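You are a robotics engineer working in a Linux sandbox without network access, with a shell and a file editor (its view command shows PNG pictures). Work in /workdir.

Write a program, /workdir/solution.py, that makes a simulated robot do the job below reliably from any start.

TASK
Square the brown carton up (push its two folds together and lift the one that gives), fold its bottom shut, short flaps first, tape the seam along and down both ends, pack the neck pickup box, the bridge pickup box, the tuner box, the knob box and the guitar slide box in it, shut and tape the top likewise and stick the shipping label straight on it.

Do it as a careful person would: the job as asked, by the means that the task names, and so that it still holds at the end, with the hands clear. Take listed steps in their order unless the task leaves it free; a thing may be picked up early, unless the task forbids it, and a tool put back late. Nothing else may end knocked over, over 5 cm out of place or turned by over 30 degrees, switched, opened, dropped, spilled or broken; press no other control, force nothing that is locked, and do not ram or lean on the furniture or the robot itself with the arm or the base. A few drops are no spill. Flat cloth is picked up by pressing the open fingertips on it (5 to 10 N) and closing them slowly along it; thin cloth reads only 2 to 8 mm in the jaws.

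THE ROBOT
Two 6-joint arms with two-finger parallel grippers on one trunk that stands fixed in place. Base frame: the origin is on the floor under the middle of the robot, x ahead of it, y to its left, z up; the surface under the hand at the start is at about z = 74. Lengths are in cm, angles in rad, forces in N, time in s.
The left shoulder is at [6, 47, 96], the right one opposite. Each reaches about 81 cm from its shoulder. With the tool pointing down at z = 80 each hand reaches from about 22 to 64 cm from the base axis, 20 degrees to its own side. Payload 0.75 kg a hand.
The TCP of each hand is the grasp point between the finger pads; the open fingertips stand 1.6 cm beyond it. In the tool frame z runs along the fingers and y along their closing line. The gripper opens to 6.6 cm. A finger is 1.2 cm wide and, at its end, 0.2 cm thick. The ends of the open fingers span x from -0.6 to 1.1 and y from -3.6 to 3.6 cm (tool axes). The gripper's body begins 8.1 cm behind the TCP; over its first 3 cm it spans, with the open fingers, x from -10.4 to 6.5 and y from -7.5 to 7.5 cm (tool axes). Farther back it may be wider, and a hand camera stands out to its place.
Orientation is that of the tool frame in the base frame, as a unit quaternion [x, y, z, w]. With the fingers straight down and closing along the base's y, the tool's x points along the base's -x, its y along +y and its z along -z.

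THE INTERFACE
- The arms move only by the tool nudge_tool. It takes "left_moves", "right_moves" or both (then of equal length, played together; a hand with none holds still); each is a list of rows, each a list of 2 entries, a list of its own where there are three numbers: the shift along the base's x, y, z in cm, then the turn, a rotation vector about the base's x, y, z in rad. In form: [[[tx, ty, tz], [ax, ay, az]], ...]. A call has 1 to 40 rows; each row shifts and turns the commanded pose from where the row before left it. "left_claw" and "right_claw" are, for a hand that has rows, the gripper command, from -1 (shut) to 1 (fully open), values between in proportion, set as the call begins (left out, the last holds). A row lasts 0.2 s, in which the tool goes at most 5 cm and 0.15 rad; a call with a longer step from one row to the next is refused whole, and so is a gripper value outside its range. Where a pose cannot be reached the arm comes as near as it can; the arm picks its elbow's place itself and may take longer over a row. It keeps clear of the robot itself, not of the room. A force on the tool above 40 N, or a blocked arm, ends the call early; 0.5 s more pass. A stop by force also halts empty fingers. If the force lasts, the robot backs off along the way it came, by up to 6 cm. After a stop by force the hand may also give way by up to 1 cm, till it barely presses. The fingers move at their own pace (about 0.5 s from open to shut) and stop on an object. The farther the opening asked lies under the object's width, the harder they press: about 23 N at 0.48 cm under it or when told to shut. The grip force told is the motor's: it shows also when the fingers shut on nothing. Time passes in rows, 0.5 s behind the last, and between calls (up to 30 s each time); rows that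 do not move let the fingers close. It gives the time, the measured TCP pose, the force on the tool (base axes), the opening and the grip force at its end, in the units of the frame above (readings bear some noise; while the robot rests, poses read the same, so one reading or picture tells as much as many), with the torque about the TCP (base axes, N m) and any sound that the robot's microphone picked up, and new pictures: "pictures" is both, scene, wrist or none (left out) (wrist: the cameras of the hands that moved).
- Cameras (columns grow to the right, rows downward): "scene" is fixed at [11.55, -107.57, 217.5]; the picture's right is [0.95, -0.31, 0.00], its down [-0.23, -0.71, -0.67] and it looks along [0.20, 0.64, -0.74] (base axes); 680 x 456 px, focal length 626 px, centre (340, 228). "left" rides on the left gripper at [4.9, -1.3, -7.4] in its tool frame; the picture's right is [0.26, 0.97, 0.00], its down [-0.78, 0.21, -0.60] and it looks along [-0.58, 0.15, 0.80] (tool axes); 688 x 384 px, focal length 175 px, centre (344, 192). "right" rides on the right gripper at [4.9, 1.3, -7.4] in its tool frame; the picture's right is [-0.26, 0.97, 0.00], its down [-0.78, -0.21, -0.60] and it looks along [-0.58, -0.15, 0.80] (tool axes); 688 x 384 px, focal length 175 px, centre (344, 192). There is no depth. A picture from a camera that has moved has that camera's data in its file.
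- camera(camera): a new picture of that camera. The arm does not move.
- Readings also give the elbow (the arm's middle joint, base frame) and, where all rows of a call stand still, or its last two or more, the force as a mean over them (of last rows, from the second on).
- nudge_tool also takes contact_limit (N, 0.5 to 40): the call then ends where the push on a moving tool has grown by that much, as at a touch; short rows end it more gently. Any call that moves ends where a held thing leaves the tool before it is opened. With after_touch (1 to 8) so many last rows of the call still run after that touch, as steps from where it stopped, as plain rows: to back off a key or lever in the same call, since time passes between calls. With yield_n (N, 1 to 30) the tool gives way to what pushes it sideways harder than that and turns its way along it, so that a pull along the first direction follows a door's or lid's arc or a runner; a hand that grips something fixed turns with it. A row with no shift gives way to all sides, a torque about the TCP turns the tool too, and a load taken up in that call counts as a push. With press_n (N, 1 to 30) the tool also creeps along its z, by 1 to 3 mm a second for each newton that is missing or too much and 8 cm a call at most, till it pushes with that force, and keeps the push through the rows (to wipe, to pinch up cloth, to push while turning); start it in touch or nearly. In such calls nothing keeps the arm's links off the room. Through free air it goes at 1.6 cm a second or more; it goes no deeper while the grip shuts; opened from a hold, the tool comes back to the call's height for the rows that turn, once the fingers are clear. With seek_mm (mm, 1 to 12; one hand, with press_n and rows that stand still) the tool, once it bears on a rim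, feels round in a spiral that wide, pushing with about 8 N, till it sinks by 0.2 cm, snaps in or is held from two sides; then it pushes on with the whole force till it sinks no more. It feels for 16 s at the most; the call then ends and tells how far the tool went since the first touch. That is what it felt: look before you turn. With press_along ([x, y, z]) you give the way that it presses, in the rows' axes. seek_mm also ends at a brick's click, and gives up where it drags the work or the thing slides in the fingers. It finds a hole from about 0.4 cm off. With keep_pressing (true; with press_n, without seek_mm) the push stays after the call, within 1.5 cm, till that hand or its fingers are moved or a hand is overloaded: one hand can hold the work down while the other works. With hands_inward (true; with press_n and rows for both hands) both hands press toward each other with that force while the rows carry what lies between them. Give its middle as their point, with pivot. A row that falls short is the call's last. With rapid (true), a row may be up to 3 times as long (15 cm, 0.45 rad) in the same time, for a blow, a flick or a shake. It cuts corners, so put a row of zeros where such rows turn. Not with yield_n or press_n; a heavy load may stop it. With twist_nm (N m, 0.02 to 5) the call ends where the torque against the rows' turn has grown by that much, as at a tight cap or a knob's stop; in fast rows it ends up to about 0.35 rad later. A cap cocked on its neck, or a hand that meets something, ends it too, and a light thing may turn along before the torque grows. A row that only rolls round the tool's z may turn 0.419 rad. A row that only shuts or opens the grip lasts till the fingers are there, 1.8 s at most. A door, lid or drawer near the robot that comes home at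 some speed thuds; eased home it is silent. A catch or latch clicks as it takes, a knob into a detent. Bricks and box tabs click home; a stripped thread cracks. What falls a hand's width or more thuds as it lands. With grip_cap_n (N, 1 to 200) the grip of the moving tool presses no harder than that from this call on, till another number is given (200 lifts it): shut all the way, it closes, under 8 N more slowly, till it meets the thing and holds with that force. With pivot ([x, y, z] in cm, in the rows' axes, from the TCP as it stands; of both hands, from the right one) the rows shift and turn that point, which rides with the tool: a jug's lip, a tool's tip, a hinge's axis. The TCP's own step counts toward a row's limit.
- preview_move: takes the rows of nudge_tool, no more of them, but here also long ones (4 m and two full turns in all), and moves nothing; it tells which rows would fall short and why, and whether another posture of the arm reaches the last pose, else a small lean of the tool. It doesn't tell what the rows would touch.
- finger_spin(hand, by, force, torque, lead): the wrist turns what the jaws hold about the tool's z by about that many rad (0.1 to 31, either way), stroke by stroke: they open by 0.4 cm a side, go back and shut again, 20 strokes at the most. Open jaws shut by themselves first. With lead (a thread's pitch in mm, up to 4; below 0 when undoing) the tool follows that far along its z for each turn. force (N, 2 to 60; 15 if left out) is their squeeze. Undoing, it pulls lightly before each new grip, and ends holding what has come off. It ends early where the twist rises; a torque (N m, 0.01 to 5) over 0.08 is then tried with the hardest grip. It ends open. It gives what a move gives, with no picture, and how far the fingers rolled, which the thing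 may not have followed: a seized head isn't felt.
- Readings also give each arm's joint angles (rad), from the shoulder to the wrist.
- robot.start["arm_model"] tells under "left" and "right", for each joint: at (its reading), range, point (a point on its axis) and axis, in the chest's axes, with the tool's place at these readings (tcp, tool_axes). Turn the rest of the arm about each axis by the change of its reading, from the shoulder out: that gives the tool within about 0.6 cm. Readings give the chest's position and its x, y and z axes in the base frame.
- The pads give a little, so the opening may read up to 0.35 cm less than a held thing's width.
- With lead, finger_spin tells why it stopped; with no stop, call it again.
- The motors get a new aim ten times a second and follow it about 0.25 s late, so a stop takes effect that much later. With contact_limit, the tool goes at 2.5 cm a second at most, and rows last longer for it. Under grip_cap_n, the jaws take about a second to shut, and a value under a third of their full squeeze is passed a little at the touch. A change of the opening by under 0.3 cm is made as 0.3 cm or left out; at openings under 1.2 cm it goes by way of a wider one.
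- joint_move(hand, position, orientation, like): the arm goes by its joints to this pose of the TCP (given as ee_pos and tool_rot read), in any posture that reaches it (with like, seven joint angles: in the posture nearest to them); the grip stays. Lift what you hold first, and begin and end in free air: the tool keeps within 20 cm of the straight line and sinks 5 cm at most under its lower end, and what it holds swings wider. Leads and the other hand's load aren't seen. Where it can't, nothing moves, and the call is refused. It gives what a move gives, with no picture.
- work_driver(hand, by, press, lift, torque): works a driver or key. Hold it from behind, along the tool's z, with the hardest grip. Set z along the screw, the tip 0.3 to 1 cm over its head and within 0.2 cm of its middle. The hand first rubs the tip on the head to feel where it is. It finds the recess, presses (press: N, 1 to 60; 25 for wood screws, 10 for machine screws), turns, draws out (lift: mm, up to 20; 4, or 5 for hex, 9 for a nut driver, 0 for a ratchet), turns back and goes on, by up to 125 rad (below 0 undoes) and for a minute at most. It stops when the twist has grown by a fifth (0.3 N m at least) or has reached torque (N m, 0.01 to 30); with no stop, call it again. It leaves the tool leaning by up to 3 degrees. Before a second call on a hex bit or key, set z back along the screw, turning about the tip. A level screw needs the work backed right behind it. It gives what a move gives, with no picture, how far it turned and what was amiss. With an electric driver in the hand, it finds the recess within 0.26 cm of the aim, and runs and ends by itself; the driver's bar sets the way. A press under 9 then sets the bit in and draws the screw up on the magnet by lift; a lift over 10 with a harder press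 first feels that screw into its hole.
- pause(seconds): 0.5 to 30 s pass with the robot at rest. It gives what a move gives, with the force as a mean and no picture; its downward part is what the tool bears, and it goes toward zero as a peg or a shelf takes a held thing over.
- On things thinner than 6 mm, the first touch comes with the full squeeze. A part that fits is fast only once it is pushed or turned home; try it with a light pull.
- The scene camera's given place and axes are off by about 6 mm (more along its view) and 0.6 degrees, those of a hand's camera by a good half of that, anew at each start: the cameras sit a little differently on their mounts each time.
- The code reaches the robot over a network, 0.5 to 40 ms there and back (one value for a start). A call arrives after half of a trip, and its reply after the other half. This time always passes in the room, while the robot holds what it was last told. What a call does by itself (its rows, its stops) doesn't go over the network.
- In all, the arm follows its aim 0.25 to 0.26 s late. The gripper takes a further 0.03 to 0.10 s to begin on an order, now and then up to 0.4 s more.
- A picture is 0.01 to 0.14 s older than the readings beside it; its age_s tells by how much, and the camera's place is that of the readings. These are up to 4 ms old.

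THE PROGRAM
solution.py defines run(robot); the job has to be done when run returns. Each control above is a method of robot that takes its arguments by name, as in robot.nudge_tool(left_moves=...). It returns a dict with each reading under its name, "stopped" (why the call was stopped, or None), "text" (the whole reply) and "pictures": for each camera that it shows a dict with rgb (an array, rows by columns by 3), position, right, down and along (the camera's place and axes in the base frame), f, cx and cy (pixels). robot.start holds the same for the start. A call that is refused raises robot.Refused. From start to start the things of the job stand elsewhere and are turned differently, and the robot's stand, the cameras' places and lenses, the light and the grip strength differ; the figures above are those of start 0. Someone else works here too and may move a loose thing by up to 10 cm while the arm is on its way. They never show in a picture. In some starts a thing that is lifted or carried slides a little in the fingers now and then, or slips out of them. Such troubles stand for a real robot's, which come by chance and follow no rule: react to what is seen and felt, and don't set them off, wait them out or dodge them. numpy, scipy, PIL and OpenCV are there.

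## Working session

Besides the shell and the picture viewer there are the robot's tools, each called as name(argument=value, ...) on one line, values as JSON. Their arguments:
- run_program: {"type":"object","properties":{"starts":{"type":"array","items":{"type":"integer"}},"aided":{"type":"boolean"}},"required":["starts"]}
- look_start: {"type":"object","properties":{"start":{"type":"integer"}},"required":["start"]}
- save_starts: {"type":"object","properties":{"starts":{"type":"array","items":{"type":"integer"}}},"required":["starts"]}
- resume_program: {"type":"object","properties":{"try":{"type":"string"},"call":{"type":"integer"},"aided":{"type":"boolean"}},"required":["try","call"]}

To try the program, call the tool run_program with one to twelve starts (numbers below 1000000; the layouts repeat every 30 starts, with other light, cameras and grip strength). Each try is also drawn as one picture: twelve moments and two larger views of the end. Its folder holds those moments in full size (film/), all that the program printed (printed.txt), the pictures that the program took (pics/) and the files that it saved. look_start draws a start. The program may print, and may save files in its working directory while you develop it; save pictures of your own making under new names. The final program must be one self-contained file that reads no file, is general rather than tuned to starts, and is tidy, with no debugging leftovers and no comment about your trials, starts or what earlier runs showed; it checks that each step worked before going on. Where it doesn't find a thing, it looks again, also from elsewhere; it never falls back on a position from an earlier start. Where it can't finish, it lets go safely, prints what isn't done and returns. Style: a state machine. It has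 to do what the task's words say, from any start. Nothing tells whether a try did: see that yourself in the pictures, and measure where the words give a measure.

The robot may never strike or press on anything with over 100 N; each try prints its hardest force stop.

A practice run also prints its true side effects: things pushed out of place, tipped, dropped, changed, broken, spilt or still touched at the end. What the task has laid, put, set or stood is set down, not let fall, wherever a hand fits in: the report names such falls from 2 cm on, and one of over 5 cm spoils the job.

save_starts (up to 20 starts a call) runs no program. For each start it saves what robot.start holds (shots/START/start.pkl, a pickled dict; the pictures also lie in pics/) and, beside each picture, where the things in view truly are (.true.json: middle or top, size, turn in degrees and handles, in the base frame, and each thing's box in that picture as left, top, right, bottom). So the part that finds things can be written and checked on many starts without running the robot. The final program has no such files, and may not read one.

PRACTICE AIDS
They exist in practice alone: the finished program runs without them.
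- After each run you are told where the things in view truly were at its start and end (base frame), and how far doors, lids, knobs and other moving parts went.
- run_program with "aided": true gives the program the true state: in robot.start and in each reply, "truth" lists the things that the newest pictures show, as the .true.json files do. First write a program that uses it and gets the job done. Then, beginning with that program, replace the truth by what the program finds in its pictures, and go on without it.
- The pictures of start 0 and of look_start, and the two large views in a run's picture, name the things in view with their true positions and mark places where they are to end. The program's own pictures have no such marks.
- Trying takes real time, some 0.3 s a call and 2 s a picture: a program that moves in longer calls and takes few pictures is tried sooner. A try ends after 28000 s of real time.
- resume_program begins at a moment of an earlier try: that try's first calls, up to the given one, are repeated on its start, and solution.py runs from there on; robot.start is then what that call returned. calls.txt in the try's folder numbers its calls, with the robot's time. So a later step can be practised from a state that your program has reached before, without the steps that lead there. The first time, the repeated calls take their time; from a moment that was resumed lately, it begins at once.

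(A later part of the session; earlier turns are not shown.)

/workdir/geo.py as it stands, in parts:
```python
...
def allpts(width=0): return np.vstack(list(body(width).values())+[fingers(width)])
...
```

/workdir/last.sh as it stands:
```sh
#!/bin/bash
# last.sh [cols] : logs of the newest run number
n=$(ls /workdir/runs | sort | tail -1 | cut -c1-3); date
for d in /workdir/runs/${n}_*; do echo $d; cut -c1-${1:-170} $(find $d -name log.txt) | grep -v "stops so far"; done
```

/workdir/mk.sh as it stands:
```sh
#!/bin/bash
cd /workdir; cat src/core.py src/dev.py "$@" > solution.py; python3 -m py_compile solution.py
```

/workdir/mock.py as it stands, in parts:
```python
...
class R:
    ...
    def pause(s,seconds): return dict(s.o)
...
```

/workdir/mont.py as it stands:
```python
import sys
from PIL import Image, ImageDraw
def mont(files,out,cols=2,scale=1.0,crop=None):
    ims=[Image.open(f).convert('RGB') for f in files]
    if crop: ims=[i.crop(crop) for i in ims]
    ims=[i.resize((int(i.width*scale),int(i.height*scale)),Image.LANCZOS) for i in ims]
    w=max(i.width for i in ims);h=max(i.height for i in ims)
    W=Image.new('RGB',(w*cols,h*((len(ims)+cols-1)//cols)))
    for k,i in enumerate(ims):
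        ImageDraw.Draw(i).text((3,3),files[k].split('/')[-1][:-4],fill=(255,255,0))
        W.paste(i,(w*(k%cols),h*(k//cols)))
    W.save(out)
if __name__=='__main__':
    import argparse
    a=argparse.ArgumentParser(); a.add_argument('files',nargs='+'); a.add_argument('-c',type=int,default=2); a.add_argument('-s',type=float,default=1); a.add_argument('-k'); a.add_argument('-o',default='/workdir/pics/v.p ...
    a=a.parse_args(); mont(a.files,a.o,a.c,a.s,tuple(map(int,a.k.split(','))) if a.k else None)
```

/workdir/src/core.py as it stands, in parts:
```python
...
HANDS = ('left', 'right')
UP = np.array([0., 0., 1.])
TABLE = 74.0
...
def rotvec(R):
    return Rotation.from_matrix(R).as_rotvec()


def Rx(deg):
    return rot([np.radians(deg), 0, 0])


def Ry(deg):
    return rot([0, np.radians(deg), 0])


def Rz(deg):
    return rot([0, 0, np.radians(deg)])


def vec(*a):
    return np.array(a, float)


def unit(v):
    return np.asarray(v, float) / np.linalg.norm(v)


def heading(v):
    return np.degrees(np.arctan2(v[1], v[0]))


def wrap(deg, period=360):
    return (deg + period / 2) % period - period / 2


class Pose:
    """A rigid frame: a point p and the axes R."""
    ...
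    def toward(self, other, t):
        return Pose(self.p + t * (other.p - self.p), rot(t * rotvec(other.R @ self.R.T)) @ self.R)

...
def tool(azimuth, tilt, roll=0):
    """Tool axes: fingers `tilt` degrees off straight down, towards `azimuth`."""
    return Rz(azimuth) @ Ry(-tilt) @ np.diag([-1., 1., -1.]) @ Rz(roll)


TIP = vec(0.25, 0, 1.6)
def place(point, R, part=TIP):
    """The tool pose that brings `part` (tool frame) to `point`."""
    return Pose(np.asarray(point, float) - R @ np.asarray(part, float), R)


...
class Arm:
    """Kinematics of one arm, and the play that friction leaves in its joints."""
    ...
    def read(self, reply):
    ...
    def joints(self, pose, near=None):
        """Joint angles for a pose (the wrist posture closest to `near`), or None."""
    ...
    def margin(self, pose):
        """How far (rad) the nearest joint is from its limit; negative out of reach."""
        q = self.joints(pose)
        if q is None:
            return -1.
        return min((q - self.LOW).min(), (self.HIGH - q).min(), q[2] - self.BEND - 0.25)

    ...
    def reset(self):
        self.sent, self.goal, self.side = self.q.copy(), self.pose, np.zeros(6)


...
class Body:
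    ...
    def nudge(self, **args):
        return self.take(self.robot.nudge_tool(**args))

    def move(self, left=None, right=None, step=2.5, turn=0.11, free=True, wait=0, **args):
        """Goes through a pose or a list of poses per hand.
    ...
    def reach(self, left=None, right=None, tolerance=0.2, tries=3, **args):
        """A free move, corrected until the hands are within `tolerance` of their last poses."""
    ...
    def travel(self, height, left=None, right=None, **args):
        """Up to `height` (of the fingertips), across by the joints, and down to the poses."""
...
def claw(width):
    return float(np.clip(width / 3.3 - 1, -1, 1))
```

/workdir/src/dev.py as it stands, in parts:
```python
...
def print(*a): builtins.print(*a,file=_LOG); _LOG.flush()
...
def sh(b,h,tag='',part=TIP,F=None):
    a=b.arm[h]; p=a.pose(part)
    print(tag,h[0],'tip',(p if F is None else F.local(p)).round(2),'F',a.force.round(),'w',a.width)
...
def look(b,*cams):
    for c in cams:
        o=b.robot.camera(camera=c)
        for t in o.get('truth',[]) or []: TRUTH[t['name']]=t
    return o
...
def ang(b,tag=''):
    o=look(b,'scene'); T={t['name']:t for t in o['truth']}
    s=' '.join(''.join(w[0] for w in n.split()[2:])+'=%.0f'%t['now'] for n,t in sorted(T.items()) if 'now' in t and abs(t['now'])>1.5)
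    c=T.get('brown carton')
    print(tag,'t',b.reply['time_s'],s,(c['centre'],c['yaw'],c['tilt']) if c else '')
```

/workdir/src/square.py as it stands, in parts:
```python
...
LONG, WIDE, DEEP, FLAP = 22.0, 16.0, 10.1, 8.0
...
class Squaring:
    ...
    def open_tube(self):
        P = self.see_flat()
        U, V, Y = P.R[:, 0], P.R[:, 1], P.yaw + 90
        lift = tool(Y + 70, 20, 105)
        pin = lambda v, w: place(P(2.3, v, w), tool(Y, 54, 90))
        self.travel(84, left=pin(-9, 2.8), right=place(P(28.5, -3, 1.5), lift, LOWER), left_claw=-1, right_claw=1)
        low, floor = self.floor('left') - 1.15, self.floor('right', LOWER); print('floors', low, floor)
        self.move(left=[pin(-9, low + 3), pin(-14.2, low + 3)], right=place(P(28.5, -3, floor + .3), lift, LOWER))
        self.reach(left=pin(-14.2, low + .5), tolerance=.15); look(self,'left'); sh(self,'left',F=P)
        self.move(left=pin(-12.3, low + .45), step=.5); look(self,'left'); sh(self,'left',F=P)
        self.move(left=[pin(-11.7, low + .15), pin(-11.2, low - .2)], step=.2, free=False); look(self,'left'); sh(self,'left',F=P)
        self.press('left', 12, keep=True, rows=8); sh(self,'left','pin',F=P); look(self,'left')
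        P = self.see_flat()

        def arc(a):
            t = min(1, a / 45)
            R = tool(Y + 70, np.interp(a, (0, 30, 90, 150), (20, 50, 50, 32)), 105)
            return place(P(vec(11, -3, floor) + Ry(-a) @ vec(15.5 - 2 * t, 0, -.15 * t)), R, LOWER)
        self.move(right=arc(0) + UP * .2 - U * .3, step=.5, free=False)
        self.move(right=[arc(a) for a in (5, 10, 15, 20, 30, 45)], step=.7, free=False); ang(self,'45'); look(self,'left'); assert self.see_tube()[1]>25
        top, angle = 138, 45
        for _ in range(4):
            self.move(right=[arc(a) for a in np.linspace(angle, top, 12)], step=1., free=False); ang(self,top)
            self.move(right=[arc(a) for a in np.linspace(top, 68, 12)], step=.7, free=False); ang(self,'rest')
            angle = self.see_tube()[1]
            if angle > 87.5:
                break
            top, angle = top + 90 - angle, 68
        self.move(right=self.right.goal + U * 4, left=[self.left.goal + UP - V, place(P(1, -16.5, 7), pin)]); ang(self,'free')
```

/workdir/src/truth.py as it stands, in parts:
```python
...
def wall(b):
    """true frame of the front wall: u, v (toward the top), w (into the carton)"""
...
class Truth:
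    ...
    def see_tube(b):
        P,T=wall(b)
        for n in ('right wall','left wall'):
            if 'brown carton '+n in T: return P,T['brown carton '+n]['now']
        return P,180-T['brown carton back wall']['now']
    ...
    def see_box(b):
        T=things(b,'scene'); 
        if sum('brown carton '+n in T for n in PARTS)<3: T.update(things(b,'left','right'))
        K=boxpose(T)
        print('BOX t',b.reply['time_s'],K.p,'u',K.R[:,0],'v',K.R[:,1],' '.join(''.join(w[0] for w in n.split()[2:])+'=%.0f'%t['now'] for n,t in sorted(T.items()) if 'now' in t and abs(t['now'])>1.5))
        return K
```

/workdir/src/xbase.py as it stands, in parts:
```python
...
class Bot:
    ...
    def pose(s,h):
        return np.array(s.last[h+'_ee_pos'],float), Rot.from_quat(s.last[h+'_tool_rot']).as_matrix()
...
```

```bash
cd /workdir; ./last.sh; d=$(ls -d runs/* | tail -1); python3 mont.py $(ls $d/pics/*left.png | tail -5) -c 5 -s 2.5 -k 280,110,400,220
```

```text
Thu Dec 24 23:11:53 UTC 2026
/workdir/runs/039_start7
floors -0.04179701148069048 0.13616825626363038
 l tip [  2.41 -14.21   0.41] F [-3.  8.  6.] w 0.0
 l tip [  2.44 -12.43   0.34] F [-4.  9.  5.] w 0.0
 l tip [  3.   -11.69   0.27] F [-6. 12. 11.] w 0.0
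pin l tip [  3.1  -11.56   0.23] F [-9. 12. 15.] w 0.0
45 t 64.3 bw=137 lw=43 
138 t 70.7 bw=45 rw=135 ([53.0, 2.9, 74.2], -88.0, 0)
rest t 78.0 bw=102 rw=78 ([53.1, 2.9, 74.2], -88.0, 0)
150.4 t 83.2 bw=45 rw=135 ([54.5, 5.2, 74.2], -85.0, 0)
rest t 90.5 bw=93 rw=87 ([54.2, 5.0, 74.2], -87.0, 0)
153.60000000000002 t 95.8 bw=45 lw=135 rw=135 ([55.4, 6.6, 74.2], -87.0, 0)
rest t 103.1 bw=90 lw=90 rw=90 ([54.9, 6.2, 74.2], -87.0, 0)
```

View /workdir/pics/v.png

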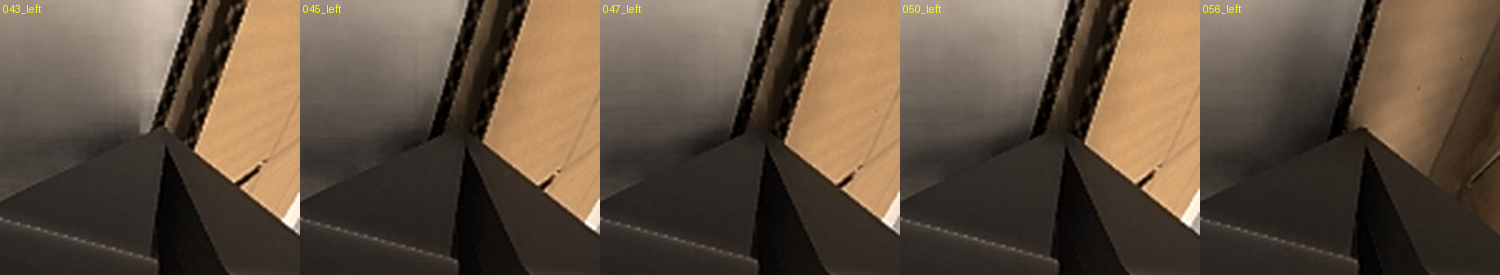

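```bash
cd /workdir; python3 - <<'E'
s=open('src/square.py').read()
a=s.index("        top, angle = 138, 45")
s=s[:a]+"""        angle = 45
        for _ in range(5):
            self.move(right=[arc(a) for a in np.linspace(angle, 136, 8)], step=1.3, free=False, wait=15); ang(self,'top')
            self.move(right=[arc(a) for a in np.linspace(136, 68, 8)], step=.9, free=False); ang(self,'rest')
            if self.see_tube()[1] > 88:
                break
            angle = 68
        self.move(right=self.right.goal + U * 4, left=[self.left.goal + UP, self.left.goal + UP * 6 - V * 3]); ang(self,'free')
"""
s=s.replace("; look(self,'left'); sh(self,'left',F=P)","").replace("sh(self,'left','pin',F=P); look(self,'left')","sh(self,'left','pin',F=P)").replace("look(self,'left'); assert","assert")
open('src/square.py','w').write(s)
E
cat > src/roll.py <<'E'


SIDE = {'left': 1, 'right': -1}


def level(K):
    """The level frame at the carton's middle whose y runs along its length, to the left."""
    u = K.R[:, 0]
    return Pose(K.p, Rz(wrap(heading(u) + 90, 180)))


def clasp(hand, out=0., lean=40, around=35):
    """The pose, in the level frame, of a hand whose fingertips bear on an end wall."""
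    s = SIDE[hand]
    z = -Ry(around) @ vec(-np.sin(np.radians(lean)), s * np.cos(np.radians(lean)), 0)
    x = unit(vec(0, s, 0) - z * z[1] * s)
    return place((0, s * (LONG / 2 + out), 0), np.column_stack([x, np.cross(z, x), z]), (-.35, 0, 1.6))


class Turning:
    def roll(self, to, height):
        F = level(self.see_box())
        both = lambda *frames, **k: {h: [f @ clasp(h, **k) for f in frames] for h in HANDS}
        self.travel(97, **{h: F @ clasp(h, 3) for h in HANDS}, left_claw=claw(5), right_claw=claw(5))
        self.move(**both(F, out=-1.3), step=.6, free=False); sh(self,'left',F=F); sh(self,'right',F=F); self.see_box()
        high = TABLE + 17
        end = Pose((*to.p[:2], TABLE + height), to.R @ Ry(90))
        a, b = F + UP * (high - F.p[2]), end + UP * (high - end.p[2])
        self.move(**both(a, out=-1.3), step=1.2, free=False); self.see_box()
        self.move(**both(*[a.toward(b, t) for t in np.linspace(0, 1, 10)[1:]], out=-1.3), step=1.5, turn=.08, free=False); self.see_box()
        self.move(**both(end, out=-1.3), step=.6, free=False); self.see_box()
        self.move(**both(end, out=3), step=.8); self.see_box()

    def fold_short(self):
        F = level(self.see_box())

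        def arc(hand, a, r=5.8):
            s = SIDE[hand]
            R = tool(-90 * s, np.interp(a, (0, 90, 130), (35, 20, 14)), 180)
            return F @ place(vec(0, s * 10.85, 4.7) + Rx(s * a) @ vec(0, s * .15, r), R)
        both = lambda angles: {h: [arc(h, a) for a in angles] for h in HANDS}
        self.travel(F.p[2] + 12, **{h: arc(h, -25) for h in HANDS}, left_claw=-1, right_claw=-1)
        self.move(**both(np.linspace(-25, 90, 9)), step=.7, free=False); self.see_box()
        self.move(**both(np.linspace(90, 125, 5)), step=.7, free=False, wait=10); self.see_box()
        self.move(**both(np.linspace(125, 30, 9)), step=.7, free=False); self.see_box()
E
cat > src/r2.py <<'E'
class Job(Truth,Squaring,Turning,Body): pass
def run(robot):
    b=Job(robot)
    try:
        b.open_tube(); b.roll(Pose((45,0,0)),13.1); b.fold_short()
    except (Failed,AssertionError) as e: print('FAILED',repr(e)); ang(b)
E
cat > /tmp/chk.py <<'E'
exec(open('/workdir/geo.py').read().split("if __name__")[0]); exec(open('/workdir/src/square.py').read()); exec(open('/workdir/src/roll.py').read())
for h in HANDS:
    A=Arm(h)
    for F in (Pose((52,3,82)),Pose((52,3,91)),Pose((48,1,91),Ry(45)),Pose((45,0,91),Ry(90)),Pose((45,0,87),Ry(90)),Pose((45,0,79),Ry(90))):
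        T=F@clasp(h); print(h,A.joints(T),round(A.margin(T),2),T(allpts(5))[:,2].min().round(1))
    F=Pose((45,0,87.1)); s=SIDE[h]
    for a in (-25,0,45,90,125):
        T=F @ place(vec(0, s * 10.85, 4.7) + Rx(s * a) @ vec(0, s * .15, 5.8), tool(-90 * s, np.interp(a, (0, 90, 130), (35, 20, 14)), 180)); print(a,T(TIP),A.joints(T),round(A.margin(T),2))
E
python3 /tmp/chk.py
```

```text
left [-0.44  0.67  1.94 -2.39  0.77 -2.44] 0.55 78.4
left [-0.44  0.43  1.96 -2.19  0.62 -2.71] 0.35 87.4
left [-0.43  0.45  1.69 -1.13  0.8   1.97] 0.78 89.6
left [-0.39  0.69  1.34 -1.04  1.38  1.25] 0.53 88.7
left [-0.39  0.76  1.36 -1.06  1.34  1.33] 0.46 84.7
left [-0.39  0.92  1.34 -1.1   1.27  1.47] 0.3 76.7
-25 [45.   13.44 96.99] [-0.49  0.33  1.51 -0.61  1.07 -1.83] 0.89
0 [45.  11.  97.6] [-0.54  0.36  1.43 -0.59  1.08 -1.9 ] 0.86
45 [45.    6.85 96.01] [-0.66  0.5   1.23 -0.41  1.15 -2.11] 0.73
90 [45.    5.05 91.95] [-0.72  0.62  1.11 -0.28  1.19 -2.22] 0.6
125 [45.    6.01 88.6 ] [-0.73  0.67  1.12 -0.21  1.19 -2.24] 0.55
right [0.57 0.72 1.82 2.51 0.66 2.43] 0.5 78.4
right [0.57 0.5  1.83 2.3  0.51 2.68] 0.37 87.4
right [ 0.47  0.47  1.65  1.12  0.78 -1.93] 0.75 89.6
right [ 0.39  0.69  1.34  1.04  1.38 -1.25] 0.53 88.7
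right [ 0.39  0.76  1.36  1.06  1.34 -1.33] 0.46 84.7
right [ 0.39  0.92  1.34  1.1   1.27 -1.47] 0.3 76.7
-25 [ 45.   -13.44  96.99] [0.49 0.33 1.51 0.61 1.07 1.83] 0.89
0 [ 45.  -11.   97.6] [0.54 0.36 1.43 0.59 1.08 1.9 ] 0.86
45 [45.   -6.85 96.01] [0.66 0.5  1.23 0.41 1.15 2.11] 0.73
90 [45.   -5.05 91.95] [0.72 0.62 1.11 0.28 1.19 2.22] 0.6
125 [45.   -6.01 88.6 ] [0.73 0.67 1.12 0.21 1.19 2.24] 0.55
```

```bash
cd /workdir; sed -i 's/x = unit(vec(0, s, 0) - z \* z\[1\] \* s)/x = unit(z * z[1] * s - vec(0, s, 0))/; s/(-.35, 0, 1.6))/(.85, 0, 1.6))/; s/lean=40, around=35/lean=44, around=40/' src/roll.py; python3 /tmp/chk.py | grep -E "^(left|right)"; ./mk.sh src/square.py src/truth.py src/roll.py src/r2.py
```

```text
left [-0.45  0.64  1.93 -2.37  0.64  0.59] 0.58 79.2
left [-0.45  0.41  1.94 -2.08  0.5   0.25] 0.81 88.2
left [-0.43  0.47  1.62 -0.97  0.86 -1.37] 0.76 89.5
left [-0.39  0.74  1.24 -0.99  1.48 -2.  ] 0.48 88.6
left [-0.39  0.81  1.26 -1.    1.44 -1.93] 0.41 84.6
left [-0.39  0.97  1.24 -1.02  1.36 -1.8 ] 0.25 76.6
right [ 0.58  0.69  1.8   2.48  0.53 -0.61] 0.53 79.2
right [ 0.58  0.48  1.81  2.17  0.39 -0.25] 0.74 88.2
right [0.47 0.49 1.58 0.96 0.84 1.42] 0.73 89.5
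right [0.39 0.74 1.24 0.99 1.48 2.  ] 0.48 88.6
right [0.39 0.81 1.26 1.   1.44 1.93] 0.41 84.6
right [0.39 0.97 1.24 1.02 1.36 1.8 ] 0.25 76.6
```

resume_program(try="038_start7", call=26, aided=true)

```text
start 7: the program ran to its end; ended at 130 s after 47 calls; force stops 0; side effects: none; picture: runs/040_start7/film.png
truly, at the start (base frame, cm): neck pickup box middle [34.3, 33.8, 75.8], turned -113.0 degrees; brown carton inside top [44.3, 14.0, 82.3], turned -90.0 degrees; bridge pickup box middle [49.5, 39.4, 75.8], turned 130.0 degrees; tuner box middle [37.9, 51.3, 75.7], turned 65.0 degrees; knob box middle [52.6, 52.6, 75.3], turned -135.0 degrees; guitar slide box middle [56.0, -43.1, 75.5], turned 74.0 degrees; shipping label middle [59.3, 38.0, 81.5], turned -90.0 degrees; brown carton back bottom flap middle [39.7, -2.0, 75.1], turned to 0.0 degrees (shut 90.0, open 0.0); brown carton right bottom flap middle [40.1, -5.0, 74.5], turned to -0.0 degrees (shut 90.0, open 0.0); brown carton front bottom flap middle [39.7, 14.0, 74.2], turned to 0.0 degrees (shut 90.0, open 0.0); brown carton left bottom flap middle [40.1, 17.0, 74.8], turned to 0.0 degrees (shut 90.0, open 0.0); brown carton back wall middle [48.8, -2.0, 75.1], turned to 178.0 degrees (shut 90.0, open 0.0); brown carton right wall middle [48.8, -5.0, 74.5], turned to 2.0 degrees (shut 90.0, open 0.0); brown carton left wall middle [48.8, 17.0, 74.8], turned to 2.0 degrees (shut 90.0, open 0.0); brown carton back top flap middle [57.9, -2.0, 75.1], turned to 0.0 degrees (shut 90.0, open 0.0); brown carton right top flap middle [57.5, -5.0, 74.5], turned to -0.0 degrees (shut 90.0, open 0.0)
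truly, at the end (base frame, cm): brown carton middle [52.4, 9.2, 74.2], turned -100.0 degrees; neck pickup box middle [34.3, 33.8, 75.8], turned -113.0 degrees; brown carton inside top [48.0, 9.9, 82.3], turned -100.0 degrees; bridge pickup box middle [49.5, 39.4, 75.8], turned 130.0 degrees; tuner box middle [37.9, 51.3, 75.7], turned 65.0 degrees; knob box middle [52.6, 52.6, 75.3], turned -135.0 degrees; guitar slide box middle [56.0, -43.1, 75.5], turned 74.0 degrees; shipping label middle [59.3, 38.0, 81.5], turned -90.0 degrees; brown carton back wall middle [50.3, -3.7, 83.8], turned to 144.7 degrees (shut 90.0, open 0.0); brown carton back top flap middle [59.3, -5.2, 83.8], turned to 0.0 degrees (shut 90.0, open 0.0); brown carton right wall middle [49.5, -8.2, 78.8], turned to 35.3 degrees (shut 90.0, open 0.0); brown carton left wall middle [53.2, 13.7, 79.2], turned to 35.3 degrees (shut 90.0, open 0.0); brown carton back bottom flap middle [41.3, -2.1, 83.8], turned to 0.0 degrees (shut 90.0, open 0.0); brown carton left top flap middle [61.8, 12.2, 79.2], turned to 0.0 degrees (shut 90.0, open 0.0); brown carton right bottom flap middle [40.9, -6.7, 78.9], turned to 1.1 degrees (shut 90.0, open 0.0); brown carton left bottom flap middle [44.6, 15.1, 79.1], turned to 0.6 degrees (shut 90.0, open 0.0)
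truly, parts that move: brown carton back bottom flap turns from 90 (shut) to 0 (open) degrees: 0 at the start, 0 to 0 on the way, 0 at the end; brown carton right bottom flap turns from 90 (shut) to 0 (open) degrees: -0 at the start, -0 to 1.2 on the way, 1.1 at the end; brown carton front bottom flap turns from 90 (shut) to 0 (open) degrees: 0 at the start, -0.1 to 2 on the way, 0.7 at the end; brown carton left bottom flap turns from 90 (shut) to 0 (open) degrees: 0 at the start, 0 to 1.2 on the way, 0.6 at the end; brown carton back wall turns from 90 (shut) to 0 (open) degrees: 178 at the start, 45 to 178 on the way, 144.7 at the end; brown carton right wall turns from 90 (shut) to 0 (open) degrees: 2 at the start, 2 to 135 on the way, 35.3 at the end; brown carton left wall turns from 90 (shut) to 0 (open) degrees: 2 at the start, 2 to 135 on the way, 35.3 at the end; brown carton back top flap turns from 90 (shut) to 0 (open) degrees: 0 at the start, 0 to 0 on the way, 0 at the end
```

```bash
cd /workdir; ./last.sh
```

```text
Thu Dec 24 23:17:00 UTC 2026
/workdir/runs/040_start7
floors -0.03340668796779189 0.11555839742550233
pin l tip [  2.98 -11.43   0.24] F [-8. 11. 14.] w 0.0
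45 t 64.8 bw=138 rw=42 ([53.0, 2.9, 74.2], -92.0, 0)
top t 72.7 bw=45 lw=135 rw=135 ([53.1, 3.0, 74.2], -92.0, 0)
rest t 77.6 bw=94 lw=86 rw=86 ([53.1, 3.0, 74.2], -92.0, 0)
top t 84.2 bw=45 lw=135 rw=135 ([53.2, 3.1, 74.2], -92.0, 0)
rest t 89.1 bw=89 lw=91 rw=91 ([53.2, 3.1, 74.2], -91.0, 0)
free t 90.7 bw=89 lw=91 rw=91 ([53.2, 3.1, 74.2], -92.0, 0)
BOX t 90.7 [53.2   3.16 82.44] u [-0.03 -1.    0.  ] v [ 1.   -0.03  0.  ] bw=89 lw=91 rw=91
 l tip [ 1.6  12.21 -0.76] F [-6. 10.  5.] w 4.99
 r tip [  1.77 -12.01  -0.51] F [ -6. -10.   4.] w 4.99
BOX t 100.8 [53.27  3.43 82.48] u [-0.02 -1.    0.01] v [ 1.   -0.02  0.  ] bw=88 lw=92 rw=92
BOX t 102.9 [53.26  3.07 82.44] u [-0.01 -1.    0.  ] v [ 1.   -0.01  0.  ] bw=89 lw=91 rw=91
BOX t 108.9 [52.07  0.65 82.52] u [-0.01 -1.   -0.08] v [ 1.   -0.02  0.08] bw=104 lw=76 rw=76
BOX t 110.8 [52.7   0.31 82.  ] u [-0.03 -0.99 -0.11] v [ 1.   -0.03  0.  ] bw=107 fbf=2 lw=73 rw=73
BOX t 112.5 [52.47 -1.88 80.89] u [-0.05 -0.98 -0.2 ] v [ 1.   -0.06  0.01] bw=122 fbf=2 lw=58 rw=58
BOX t 112.5 [52.47 -1.89 80.89] u [-0.06 -0.98 -0.2 ] v [ 1.   -0.06  0.01] bw=122 fbf=2 lw=58 rw=58
BOX t 121.5 [50.93  0.68 78.04] u [-0.15 -0.95 -0.28] v [ 0.99 -0.15 -0.02] bw=147 lw=33 rw=33
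BOX t 125.9 [50.78 -0.19 75.94] u [-0.15 -0.92 -0.35] v [ 0.99 -0.15 -0.02] bw=160 lw=20 rw=20
BOX t 129.8 [50.98  1.29 77.59] u [-0.18 -0.94 -0.29] v [ 0.98 -0.17 -0.04] bw=145 lw=35 rw=35
```

```bash
cd /workdir; d=$(ls -d runs/* | tail -1); tail -32 $d/calls.txt | tr '\n' ';' | sed 's/nudge_tool/n/g; s/camera/c/g'; python3 mont.py $(ls $d/pics/*scene.png | tail -10 | head -4) -c 2 -s 1.6 -k 130,40,530,300
```

```text
42 72.7 s n;43 72.7 s c;44 77.6 s n;45 77.7 s c;46 77.7 s c;47 84.2 s n;48 84.2 s c;49 89.1 s n;50 89.1 s c;51 89.2 s c;52 90.7 s n;53 90.7 s c;54 90.7 s c;55 98.7 s n;56 100.8 s n;57 100.8 s c;58 102.9 s n;59 102.9 s c;60 108.9 s n;61 108.9 s c;62 110.8 s n;63 110.8 s c;64 112.5 s n;65 112.6 s c;66 112.6 s c;67 114.9 s n;68 121.5 s n;69 121.5 s c;70 125.9 s n;71 125.9 s c;72 129.8 s n;73 129.8 s c;
```

View /workdir/pics/v.png

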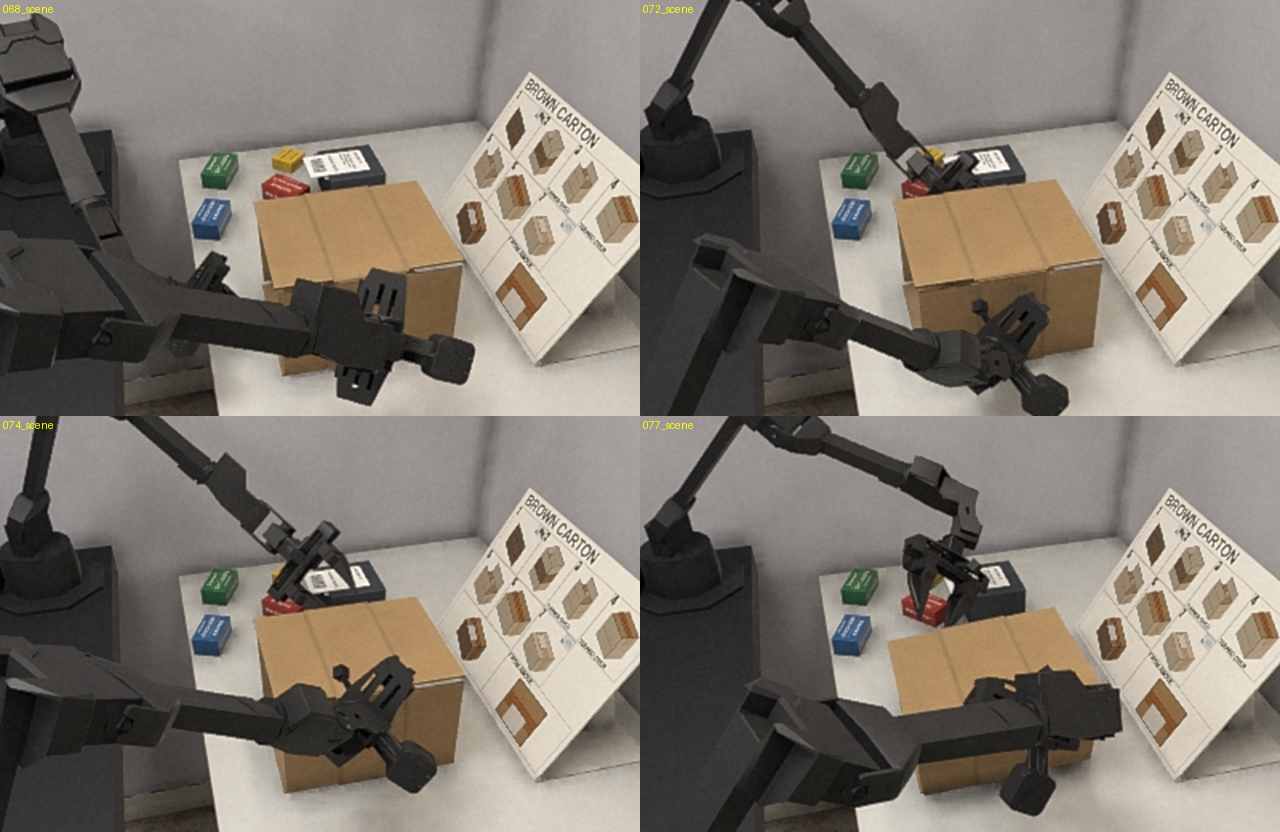

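```bash
cd /workdir; sed -i 's/10\.85/11.15/g; s/7\.85/8.15/g' src/truth.py src/roll.py; sed -i 's/^LONG, WIDE, DEEP, FLAP = .*/LONG, WIDE, DEEP, FLAP = 22.6, 16.6, 10.1, 8.0/' src/square.py
cat > src/r2.py <<'E'
class Job(Truth,Squaring,Turning,Body): pass
def run(robot):
    self=Job(robot)
    F = level(self.see_box())
    both = lambda *frames, **k: {h: [f @ clasp(h, **k) for f in frames] for h in HANDS}
    self.travel(97, **{h: F @ clasp(h, 3) for h in HANDS}, left_claw=claw(5), right_claw=claw(5))
    def show(t):
        for h in HANDS: sh(self,h,t,(.85,0,1.6),F); print('    rot err',np.degrees(rotvec(self.arm[h].pose.R@(F@clasp(h)).R.T)))
    show('travel')
    for o in (1.5,.5,-.5,-1.5,-2.5):
        self.move(**both(F, out=o), step=.6, free=o>0); show(o); self.see_box()
    look(self,'left','right')
    self.move(**both(F+UP*3, out=o), step=.6, free=False); show('up'); self.see_box()
    look(self,'left','right')
E
./mk.sh src/square.py src/truth.py src/roll.py src/r2.py
```

```text
(no output)
```

resume_program(try="040_start7", call=53, aided=true)

```text
start 7: the program ran to its end; ended at 106 s after 18 calls; force stops 0; side effects: ship carton right is still touched; ship carton left is still touched; picture: runs/041_start7/film.png
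truly, at the start (base frame, cm): neck pickup box middle [34.3, 33.8, 75.8], turned -113.0 degrees; brown carton inside top [44.3, 14.0, 82.3], turned -90.0 degrees; bridge pickup box middle [49.5, 39.4, 75.8], turned 130.0 degrees; tuner box middle [37.9, 51.3, 75.7], turned 65.0 degrees; knob box middle [52.6, 52.6, 75.3], turned -135.0 degrees; guitar slide box middle [56.0, -43.1, 75.5], turned 74.0 degrees; shipping label middle [59.3, 38.0, 81.5], turned -90.0 degrees; brown carton back bottom flap middle [39.7, -2.0, 75.1], turned to 0.0 degrees (shut 90.0, open 0.0); brown carton right bottom flap middle [40.1, -5.0, 74.5], turned to -0.0 degrees (shut 90.0, open 0.0); brown carton front bottom flap middle [39.7, 14.0, 74.2], turned to 0.0 degrees (shut 90.0, open 0.0); brown carton left bottom flap middle [40.1, 17.0, 74.8], turned to 0.0 degrees (shut 90.0, open 0.0); brown carton back wall middle [48.8, -2.0, 75.1], turned to 178.0 degrees (shut 90.0, open 0.0); brown carton right wall middle [48.8, -5.0, 74.5], turned to 2.0 degrees (shut 90.0, open 0.0); brown carton left wall middle [48.8, 17.0, 74.8], turned to 2.0 degrees (shut 90.0, open 0.0); brown carton back top flap middle [57.9, -2.0, 75.1], turned to 0.0 degrees (shut 90.0, open 0.0); brown carton right top flap middle [57.5, -5.0, 74.5], turned to -0.0 degrees (shut 90.0, open 0.0)
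truly, at the end (base frame, cm): brown carton middle [53.2, 3.1, 74.2], turned -91.0 degrees; neck pickup box middle [34.3, 33.8, 75.8], turned -113.0 degrees; bridge pickup box middle [49.5, 39.4, 75.8], turned 130.0 degrees; tuner box middle [37.9, 51.3, 75.7], turned 65.0 degrees; guitar slide box middle [56.0, -43.1, 75.5], turned 74.0 degrees; shipping label middle [59.3, 38.0, 81.5], turned -90.0 degrees; brown carton left wall middle [53.4, 14.5, 82.4], turned to 91.7 degrees (shut 90.0, open 0.0); brown carton right wall middle [52.9, -7.8, 82.4], turned to 91.7 degrees (shut 90.0, open 0.0); brown carton right top flap middle [61.7, -8.0, 82.4], turned to -0.0 degrees (shut 90.0, open 0.0); brown carton left top flap middle [62.2, 14.3, 82.4], turned to 0.0 degrees (shut 90.0, open 0.0); brown carton left bottom flap middle [44.7, 14.7, 82.4], turned to 0.4 degrees (shut 90.0, open 0.0); brown carton right bottom flap middle [44.2, -7.6, 82.4], turned to -0.0 degrees (shut 90.0, open 0.0); brown carton back wall middle [53.2, 3.6, 90.5], turned to 88.3 degrees (shut 90.0, open 0.0); brown carton back top flap middle [62.3, 3.4, 90.5], turned to 0.0 degrees (shut 90.0, open 0.0); brown carton back bottom flap middle [44.0, 3.8, 90.5], turned to 0.0 degrees (shut 90.0, open 0.0); brown carton front bottom flap middle [44.0, 3.3, 74.2], turned to -0.0 degrees (shut 90.0, open 0.0)
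truly, parts that move: brown carton back bottom flap turns from 90 (shut) to 0 (open) degrees: 0 at the start, 0 to 0 on the way, 0 at the end; brown carton right bottom flap turns from 90 (shut) to 0 (open) degrees: -0 at the start, -0 to -0 on the way, -0 at the end; brown carton front bottom flap turns from 90 (shut) to 0 (open) degrees: 0 at the start, -0.1 to 0 on the way, -0 at the end; brown carton left bottom flap turns from 90 (shut) to 0 (open) degrees: 0 at the start, 0 to 0.4 on the way, 0.4 at the end; brown carton back wall turns from 90 (shut) to 0 (open) degrees: 178 at the start, 45 to 178 on the way, 88.3 at the end; brown carton right wall turns from 90 (shut) to 0 (open) degrees: 2 at the start, 2 to 135 on the way, 91.7 at the end; brown carton left wall turns from 90 (shut) to 0 (open) degrees: 2 at the start, 2 to 135 on the way, 91.7 at the end; brown carton back top flap turns from 90 (shut) to 0 (open) degrees: 0 at the start, 0 to 0 on the way, 0 at the end
```

```bash
cd /workdir; ./last.sh;  d=$(ls -d runs/* | tail -1); python3 mont.py $(ls $d/pics/*t.png | tail -4) -c 2 -s 1
```

```text
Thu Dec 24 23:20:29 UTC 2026
/workdir/runs/041_start7
BOX t 90.7 [53.19  3.19 82.37] u [-0.03 -1.    0.  ] v [ 1.   -0.03 -0.  ] bw=89 lw=91 rw=91
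travel l tip [-0.03 14.07  1.48] F [-2.  2.  3.] w 4.99
    rot err [0.86 1.71 1.46]
travel r tip [ -0.13 -14.1    1.1 ] F [-6. -4.  3.] w 4.99
    rot err [-0.72 -1.33 -0.43]
1.5 l tip [-0.   12.57 -0.26] F [-5.  2.  5.] w 4.99
    rot err [0.11 0.76 0.18]
1.5 r tip [  0.16 -13.01   0.1 ] F [-6. -4.  4.] w 4.99
    rot err [-0.09  0.36 -0.41]
BOX t 100.2 [53.2   3.2  82.38] u [-0.03 -1.    0.  ] v [ 1.   -0.03  0.  ] bw=89 lw=91 rw=91
0.5 l tip [-0.02 11.75  0.  ] F [-6.  4.  4.] w 4.99
    rot err [-0.23  0.05 -0.26]
0.5 r tip [  0.02 -11.94  -0.07] F [-5. -4.  3.] w 4.99
    rot err [-0.15 -0.49 -0.11]
BOX t 101.3 [53.2   3.2  82.38] u [-0.03 -1.    0.  ] v [ 1.   -0.03  0.  ] bw=89 lw=91 rw=91
-0.5 l tip [ 0.42 11.72 -0.18] F [-6.  6.  4.] w 4.99
    rot err [ 0.3  -0.03  0.9 ]
-0.5 r tip [  0.58 -11.63   0.04] F [-7. -7.  4.] w 4.99
    rot err [ 0.26  0.35 -0.73]
BOX t 102.3 [53.2   3.37 82.38] u [-0.03 -1.    0.01] v [ 1.   -0.03  0.  ] bw=88 lw=92 rw=92
-1.5 l tip [ 1.08 11.74 -0.39] F [-6. 10.  5.] w 4.99
    rot err [0.67 0.06 2.  ]
-1.5 r tip [  1.27 -11.57  -0.16] F [ -6. -10.   4.] w 4.99
    rot err [-0.17  0.39 -1.7 ]
BOX t 103.2 [53.2   3.45 82.38] u [-0.03 -1.    0.01] v [ 1.   -0.03  0.  ] bw=88 lw=92 rw=92
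-2.5 l tip [ 1.77 11.89 -0.58] F [-7. 12.  5.] w 4.99
    rot err [0.89 0.15 3.23]
-2.5 r tip [  2.12 -11.44  -0.32] F [ -7. -13.   5.] w 4.99
    rot err [-0.66  0.29 -2.64]
BOX t 104.1 [53.21  3.63 82.33] u [-0.03 -1.    0.02] v [ 1.   -0.03  0.  ] bw=87 lw=93 rw=93
up l tip [ 1.79 11.81  2.22] F [ 9.  5. -8.] w 4.99
    rot err [ 1.47 -0.22  2.88]
up r tip [  2.14 -11.52   2.28] F [ 7. -4. -8.] w 4.99
    rot err [-0.91  0.11 -2.83]
BOX t 105.7 [53.17  3.38 82.38] u [-0.02 -1.    0.01] v [ 1.   -0.02  0.  ] bw=88 lw=92 rw=92
```

View /workdir/pics/v.png

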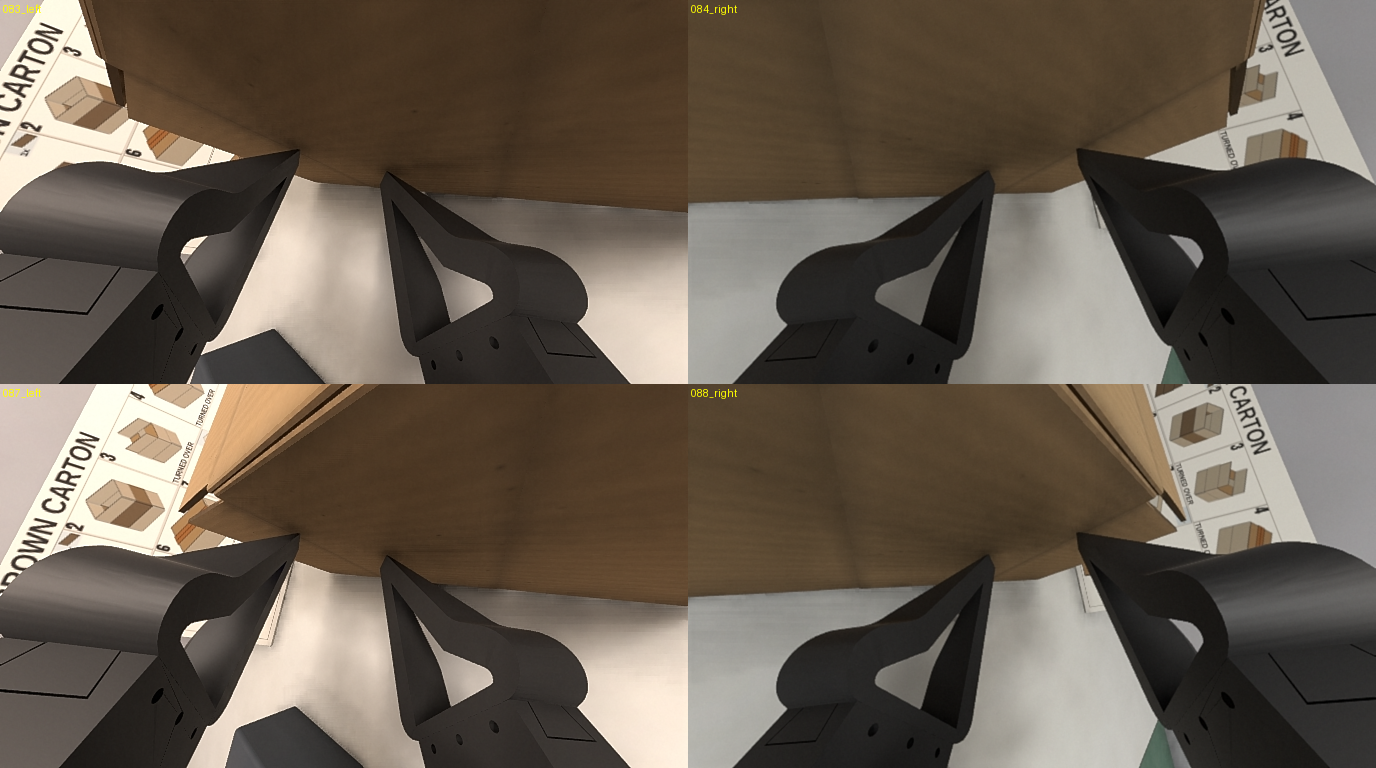

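```bash
cd /workdir; cat > src/r2.py <<'E'
class Job(Truth,Squaring,Turning,Body): pass
def run(robot):
    self=Job(robot)
    both = lambda *frames, **k: {h: [f @ clasp(h, **k) for f in frames] for h in HANDS}
    def show(t):
        for h in HANDS: sh(self,h,t,(.85,0,1.6),F)
    first=True
    for lean,width,N in ((44,5,15),(20,5,12),(65,5,12),(30,0,12)):
        F = level(self.see_box())
        print('=== lean',lean,width,N)
        k=dict(lean=lean,around=80 if lean>50 else 60)
        if first: self.travel(97, **{h: F @ clasp(h, 3,**k) for h in HANDS}, left_claw=claw(width), right_claw=claw(width))
        else: self.move(**both(F,out=3,**k), left_claw=claw(width), right_claw=claw(width))
        first=False
        self.reach(**both(F-vec(1.5,0,0), out=.6,**k))
        S=[self.STILL]
        self.nudge(left_moves=S*12,right_moves=S*12,press_n=N,hands_inward=True,pivot=list(F.p-self.right.pose.p)); show('pressed'); self.see_box()
        up=[[[0,0,.5],[0,0,0]]]*6
        self.nudge(left_moves=up,right_moves=up,press_n=N,hands_inward=True,pivot=list(F.p-self.right.pose.p)); show('up'); self.see_box()
        robot.pause(seconds=3); self.see_box()
        up=[[[0,0,-.5],[0,0,0]]]*5
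        self.nudge(left_moves=up,right_moves=up,press_n=N,hands_inward=True,pivot=list(F.p-self.right.pose.p)); show('down')
        self.nudge(left_moves=[[[0,1,0],[0,0,0]]]*5,right_moves=[[[0,-1,0],[0,0,0]]]*5); show('off')
        for a in self.arm.values(): a.reset()
E
./mk.sh src/square.py src/truth.py src/roll.py src/r2.py
```

```text
(no output)
```

resume_program(try="040_start7", call=53, aided=true)

```text
start 7: the program crashed; ended at 146 s after 42 calls; force stops 2, the hardest at 40 N; side effects: ship carton back is still touched; ship label feed is still touched; picture: runs/042_start7/film.png
truly, at the start (base frame, cm): neck pickup box middle [34.3, 33.8, 75.8], turned -113.0 degrees; brown carton inside top [44.3, 14.0, 82.3], turned -90.0 degrees; bridge pickup box middle [49.5, 39.4, 75.8], turned 130.0 degrees; tuner box middle [37.9, 51.3, 75.7], turned 65.0 degrees; knob box middle [52.6, 52.6, 75.3], turned -135.0 degrees; guitar slide box middle [56.0, -43.1, 75.5], turned 74.0 degrees; shipping label middle [59.3, 38.0, 81.5], turned -90.0 degrees; brown carton back bottom flap middle [39.7, -2.0, 75.1], turned to 0.0 degrees (shut 90.0, open 0.0); brown carton right bottom flap middle [40.1, -5.0, 74.5], turned to -0.0 degrees (shut 90.0, open 0.0); brown carton front bottom flap middle [39.7, 14.0, 74.2], turned to 0.0 degrees (shut 90.0, open 0.0); brown carton left bottom flap middle [40.1, 17.0, 74.8], turned to 0.0 degrees (shut 90.0, open 0.0); brown carton back wall middle [48.8, -2.0, 75.1], turned to 178.0 degrees (shut 90.0, open 0.0); brown carton right wall middle [48.8, -5.0, 74.5], turned to 2.0 degrees (shut 90.0, open 0.0); brown carton left wall middle [48.8, 17.0, 74.8], turned to 2.0 degrees (shut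 90.0, open 0.0); brown carton back top flap middle [57.9, -2.0, 75.1], turned to 0.0 degrees (shut 90.0, open 0.0); brown carton right top flap middle [57.5, -5.0, 74.5], turned to -0.0 degrees (shut 90.0, open 0.0)
truly, at the end (base frame, cm): brown carton middle [55.1, 14.4, 74.2], turned -89.0 degrees; neck pickup box middle [34.3, 33.8, 75.8], turned -113.0 degrees; brown carton inside top [50.7, 14.3, 82.3], turned -89.0 degrees; bridge pickup box middle [49.5, 39.4, 75.8], turned 130.0 degrees; tuner box middle [37.9, 51.3, 75.7], turned 65.0 degrees; knob box middle [52.6, 52.6, 75.3], turned -135.0 degrees; guitar slide box middle [56.0, -43.1, 75.5], turned 74.0 degrees; shipping label middle [59.3, 38.0, 81.5], turned -90.0 degrees; brown carton left wall middle [55.0, 17.9, 77.0], turned to 17.9 degrees (shut 90.0, open 0.0); brown carton right wall middle [55.5, -4.3, 76.6], turned to 17.9 degrees (shut 90.0, open 0.0); brown carton back wall middle [55.5, -0.8, 79.5], turned to 162.1 degrees (shut 90.0, open 0.0); brown carton right bottom flap middle [46.8, -4.4, 76.7], turned to 1.0 degrees (shut 90.0, open 0.0); brown carton back bottom flap middle [46.3, -1.0, 79.5], turned to -0.6 degrees (shut 90.0, open 0.0); brown carton left bottom flap middle [46.3, 17.7, 77.0], turned to 0.3 degrees (shut 90.0, open 0.0); brown carton left top flap middle [63.8, 18.0, 77.0], turned to 0.0 degrees (shut 90.0, open 0.0); brown carton right top flap middle [64.3, -4.1, 76.6], turned to -0.1 degrees (shut 90.0, open 0.0)
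truly, parts that move: brown carton back bottom flap turns from 90 (shut) to 0 (open) degrees: 0 at the start, -1.3 to 0 on the way, -0.6 at the end; brown carton right bottom flap turns from 90 (shut) to 0 (open) degrees: -0 at the start, -0 to 3.4 on the way, 1 at the end; brown carton front bottom flap turns from 90 (shut) to 0 (open) degrees: 0 at the start, 0 to 0.2 on the way, 0.2 at the end; brown carton left bottom flap turns from 90 (shut) to 0 (open) degrees: 0 at the start, 0 to 0.4 on the way, 0.3 at the end; brown carton back wall turns from 90 (shut) to 0 (open) degrees: 178 at the start, 89.4 to 178 on the way, 162.1 at the end; brown carton right wall turns from 90 (shut) to 0 (open) degrees: 2 at the start, 2 to 90.6 on the way, 17.9 at the end; brown carton left wall turns from 90 (shut) to 0 (open) degrees: 2 at the start, 2 to 90.6 on the way, 17.9 at the end; brown carton back top flap turns from 90 (shut) to 0 (open) degrees: 0 at the start, 0 to 0.1 on the way, 0.1 at the end
Traceback (most recent call last):
  File "solution.py", line 518, in run
    else: self.move(**both(F,out=3,**k), left_claw=claw(width), right_claw=claw(width))
          ~~~~~~~~~^^^^^^^^^^^^^^^^^^^^^^^^^^^^^^^^^^^^^^^^^^^^^^^^^^^^^^^^^^^^^^^^^^^^
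  File "solution.py", line 246, in move
    raise Failed(self.reply['stopped'] or 'a pose is out of reach')
<run_path>.Failed: stopped in row 6 (left hand): the force on the tool passed its limit at 40 N (the readings are from after the stop); the commanded pose is now the measured one
```

```bash
cd /workdir; ./last.sh
```

```text
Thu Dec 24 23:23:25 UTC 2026
/workdir/runs/042_start7
BOX t 90.7 [53.19  3.19 82.38] u [-0.03 -1.    0.  ] v [ 1.   -0.03 -0.  ] bw=89 lw=91 rw=91
=== lean 44 5 15
pressed l tip [-0.83  8.88  0.96] F [-7.  7.  5.] w 4.99
pressed r tip [-0.55 -8.43  0.2 ] F [-8. -9.  5.] w 4.99
BOX t 104.1 [54.24  2.68 87.33] u [ 0.07 -0.97  0.24] v [1.   0.08 0.  ] bw=136 lw=44 rbf=3 rw=44
up l tip [-1.15  5.85  2.11] F [ 0.  3. -5.] w 4.99
up r tip [-1.09 -5.08  2.4 ] F [-4. -4.  0.] w 4.99
BOX t 105.9 [54.12  1.77 89.22] u [ 0.07 -0.92  0.39] v [ 1.    0.07 -0.02] bw=161 lw=19 rbf=2 rw=19
BOX t 105.9 [54.14  1.73 89.29] u [ 0.07 -0.92  0.39] v [ 1.    0.07 -0.02] bw=161 lw=19 rbf=2 rw=19
down l tip [-0.66  2.88  1.95] F [-9. 10. 12.] w 4.99
down r tip [-0.37 -2.96  0.55] F [ -8. -10.   5.] w 4.99
off l tip [-1.46  7.21 -0.05] F [ 9. -6. -7.] w 4.99
off r tip [-1.31 -6.94 -0.81] F [ 8.  6. -7.] w 4.99
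BOX t 112.5 [53.34  0.67 88.27] u [-0.02 -0.95  0.31] v [ 1.   -0.03 -0.02] bw=148 lw=32 rbf=2 rw=32
=== lean 20 5 12
pressed l tip [-1.55  6.29  0.26] F [-8.  5.  4.] w 4.99
pressed r tip [-1.71 -5.84  1.04] F [-8. -5.  3.] w 4.99
BOX t 120.0 [54.77  5.54 79.14] u [ 0.11 -0.96 -0.27] v [ 0.99  0.12 -0.04] bw=137 lw=43 rw=43
up l tip [-1.61  3.4   1.5 ] F [-0.  0. -6.] w 4.99
up r tip [-1.61 -2.89  2.93] F [-4. -3. -2.] w 4.99
BOX t 121.7 [54.96  5.04 79.23] u [ 0.15 -0.96 -0.24] v [0.99 0.15 0.02] bw=137 lw=43 rw=43
BOX t 121.7 [54.96  5.04 79.23] u [ 0.15 -0.96 -0.24] v [0.99 0.15 0.02] bw=137 lw=43 rw=43
down l tip [-1.51  0.88  0.91] F [-9.  6.  3.] w 4.99
down r tip [-1.58 -0.36  1.11] F [-8. -6.  4.] w 4.99
off l tip [-1.44  5.6  -0.4 ] F [12. -6. -7.] w 4.99
off r tip [-1.28 -5.22 -0.29] F [ 9.  6. -6.] w 4.99
BOX t 128.3 [54.86  4.91 78.3 ] u [ 0.1  -0.95 -0.31] v [ 0.99  0.12 -0.05] bw=144 lw=36 rw=36
=== lean 65 5 12
pressed l tip [-1.05  6.35 -0.08] F [-10.   6.   3.] w 4.99
pressed r tip [-1.2  -5.81 -0.07] F [-14. -11.   2.] w 4.99
BOX t 136.1 [55.4   5.06 74.63] u [-0.02 -0.9  -0.44] v [ 1.   -0.   -0.04] bw=172 lw=8 rw=8
up l tip [-1.08  3.39  2.87] F [-10.   7.   2.] w 4.99
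up r tip [-1.16 -2.65  2.74] F [-13. -10.   2.] w 4.99
BOX t 137.8 [55.39  5.46 76.19] u [-0.01 -0.92 -0.4 ] v [ 1.   -0.   -0.03] bw=162 lw=18 rw=18
BOX t 137.8 [55.39  5.49 76.28] u [-0.01 -0.92 -0.4 ] v [ 1.   -0.   -0.03] bw=162 lw=18 rw=18
STOP stopped in row 3 (right hand): the force on the tool passed its limit at 40 N (the reading
  TXT ['right hand out of reach, approached as far as the arm can: row 2 (row 2: joint 2 at its end (1 is at the shoulder); short by 0.4 cm and 0.0 rad)']
down l tip [-1.13  2.63  1.92] F [10. -8. -2.] w 4.99
down r tip [-0.77 -1.86  4.76] F [11. 11. -2.] w 4.99
off l tip [-0.65  7.72  1.48] F [12. -7. -5.] w 4.99
off r tip [-1.3  -6.97  4.36] F [17. 13. -4.] w 4.99
BOX t 144.0 [55.02  5.92 75.24] u [-0.06 -0.91 -0.41] v [ 0.99 -0.   -0.13] bw=162 lw=18 rw=18
=== lean 30 0 12
STOP stopped in row 6 (left hand): the force on the tool passed its limit at 40 N (the readings
```

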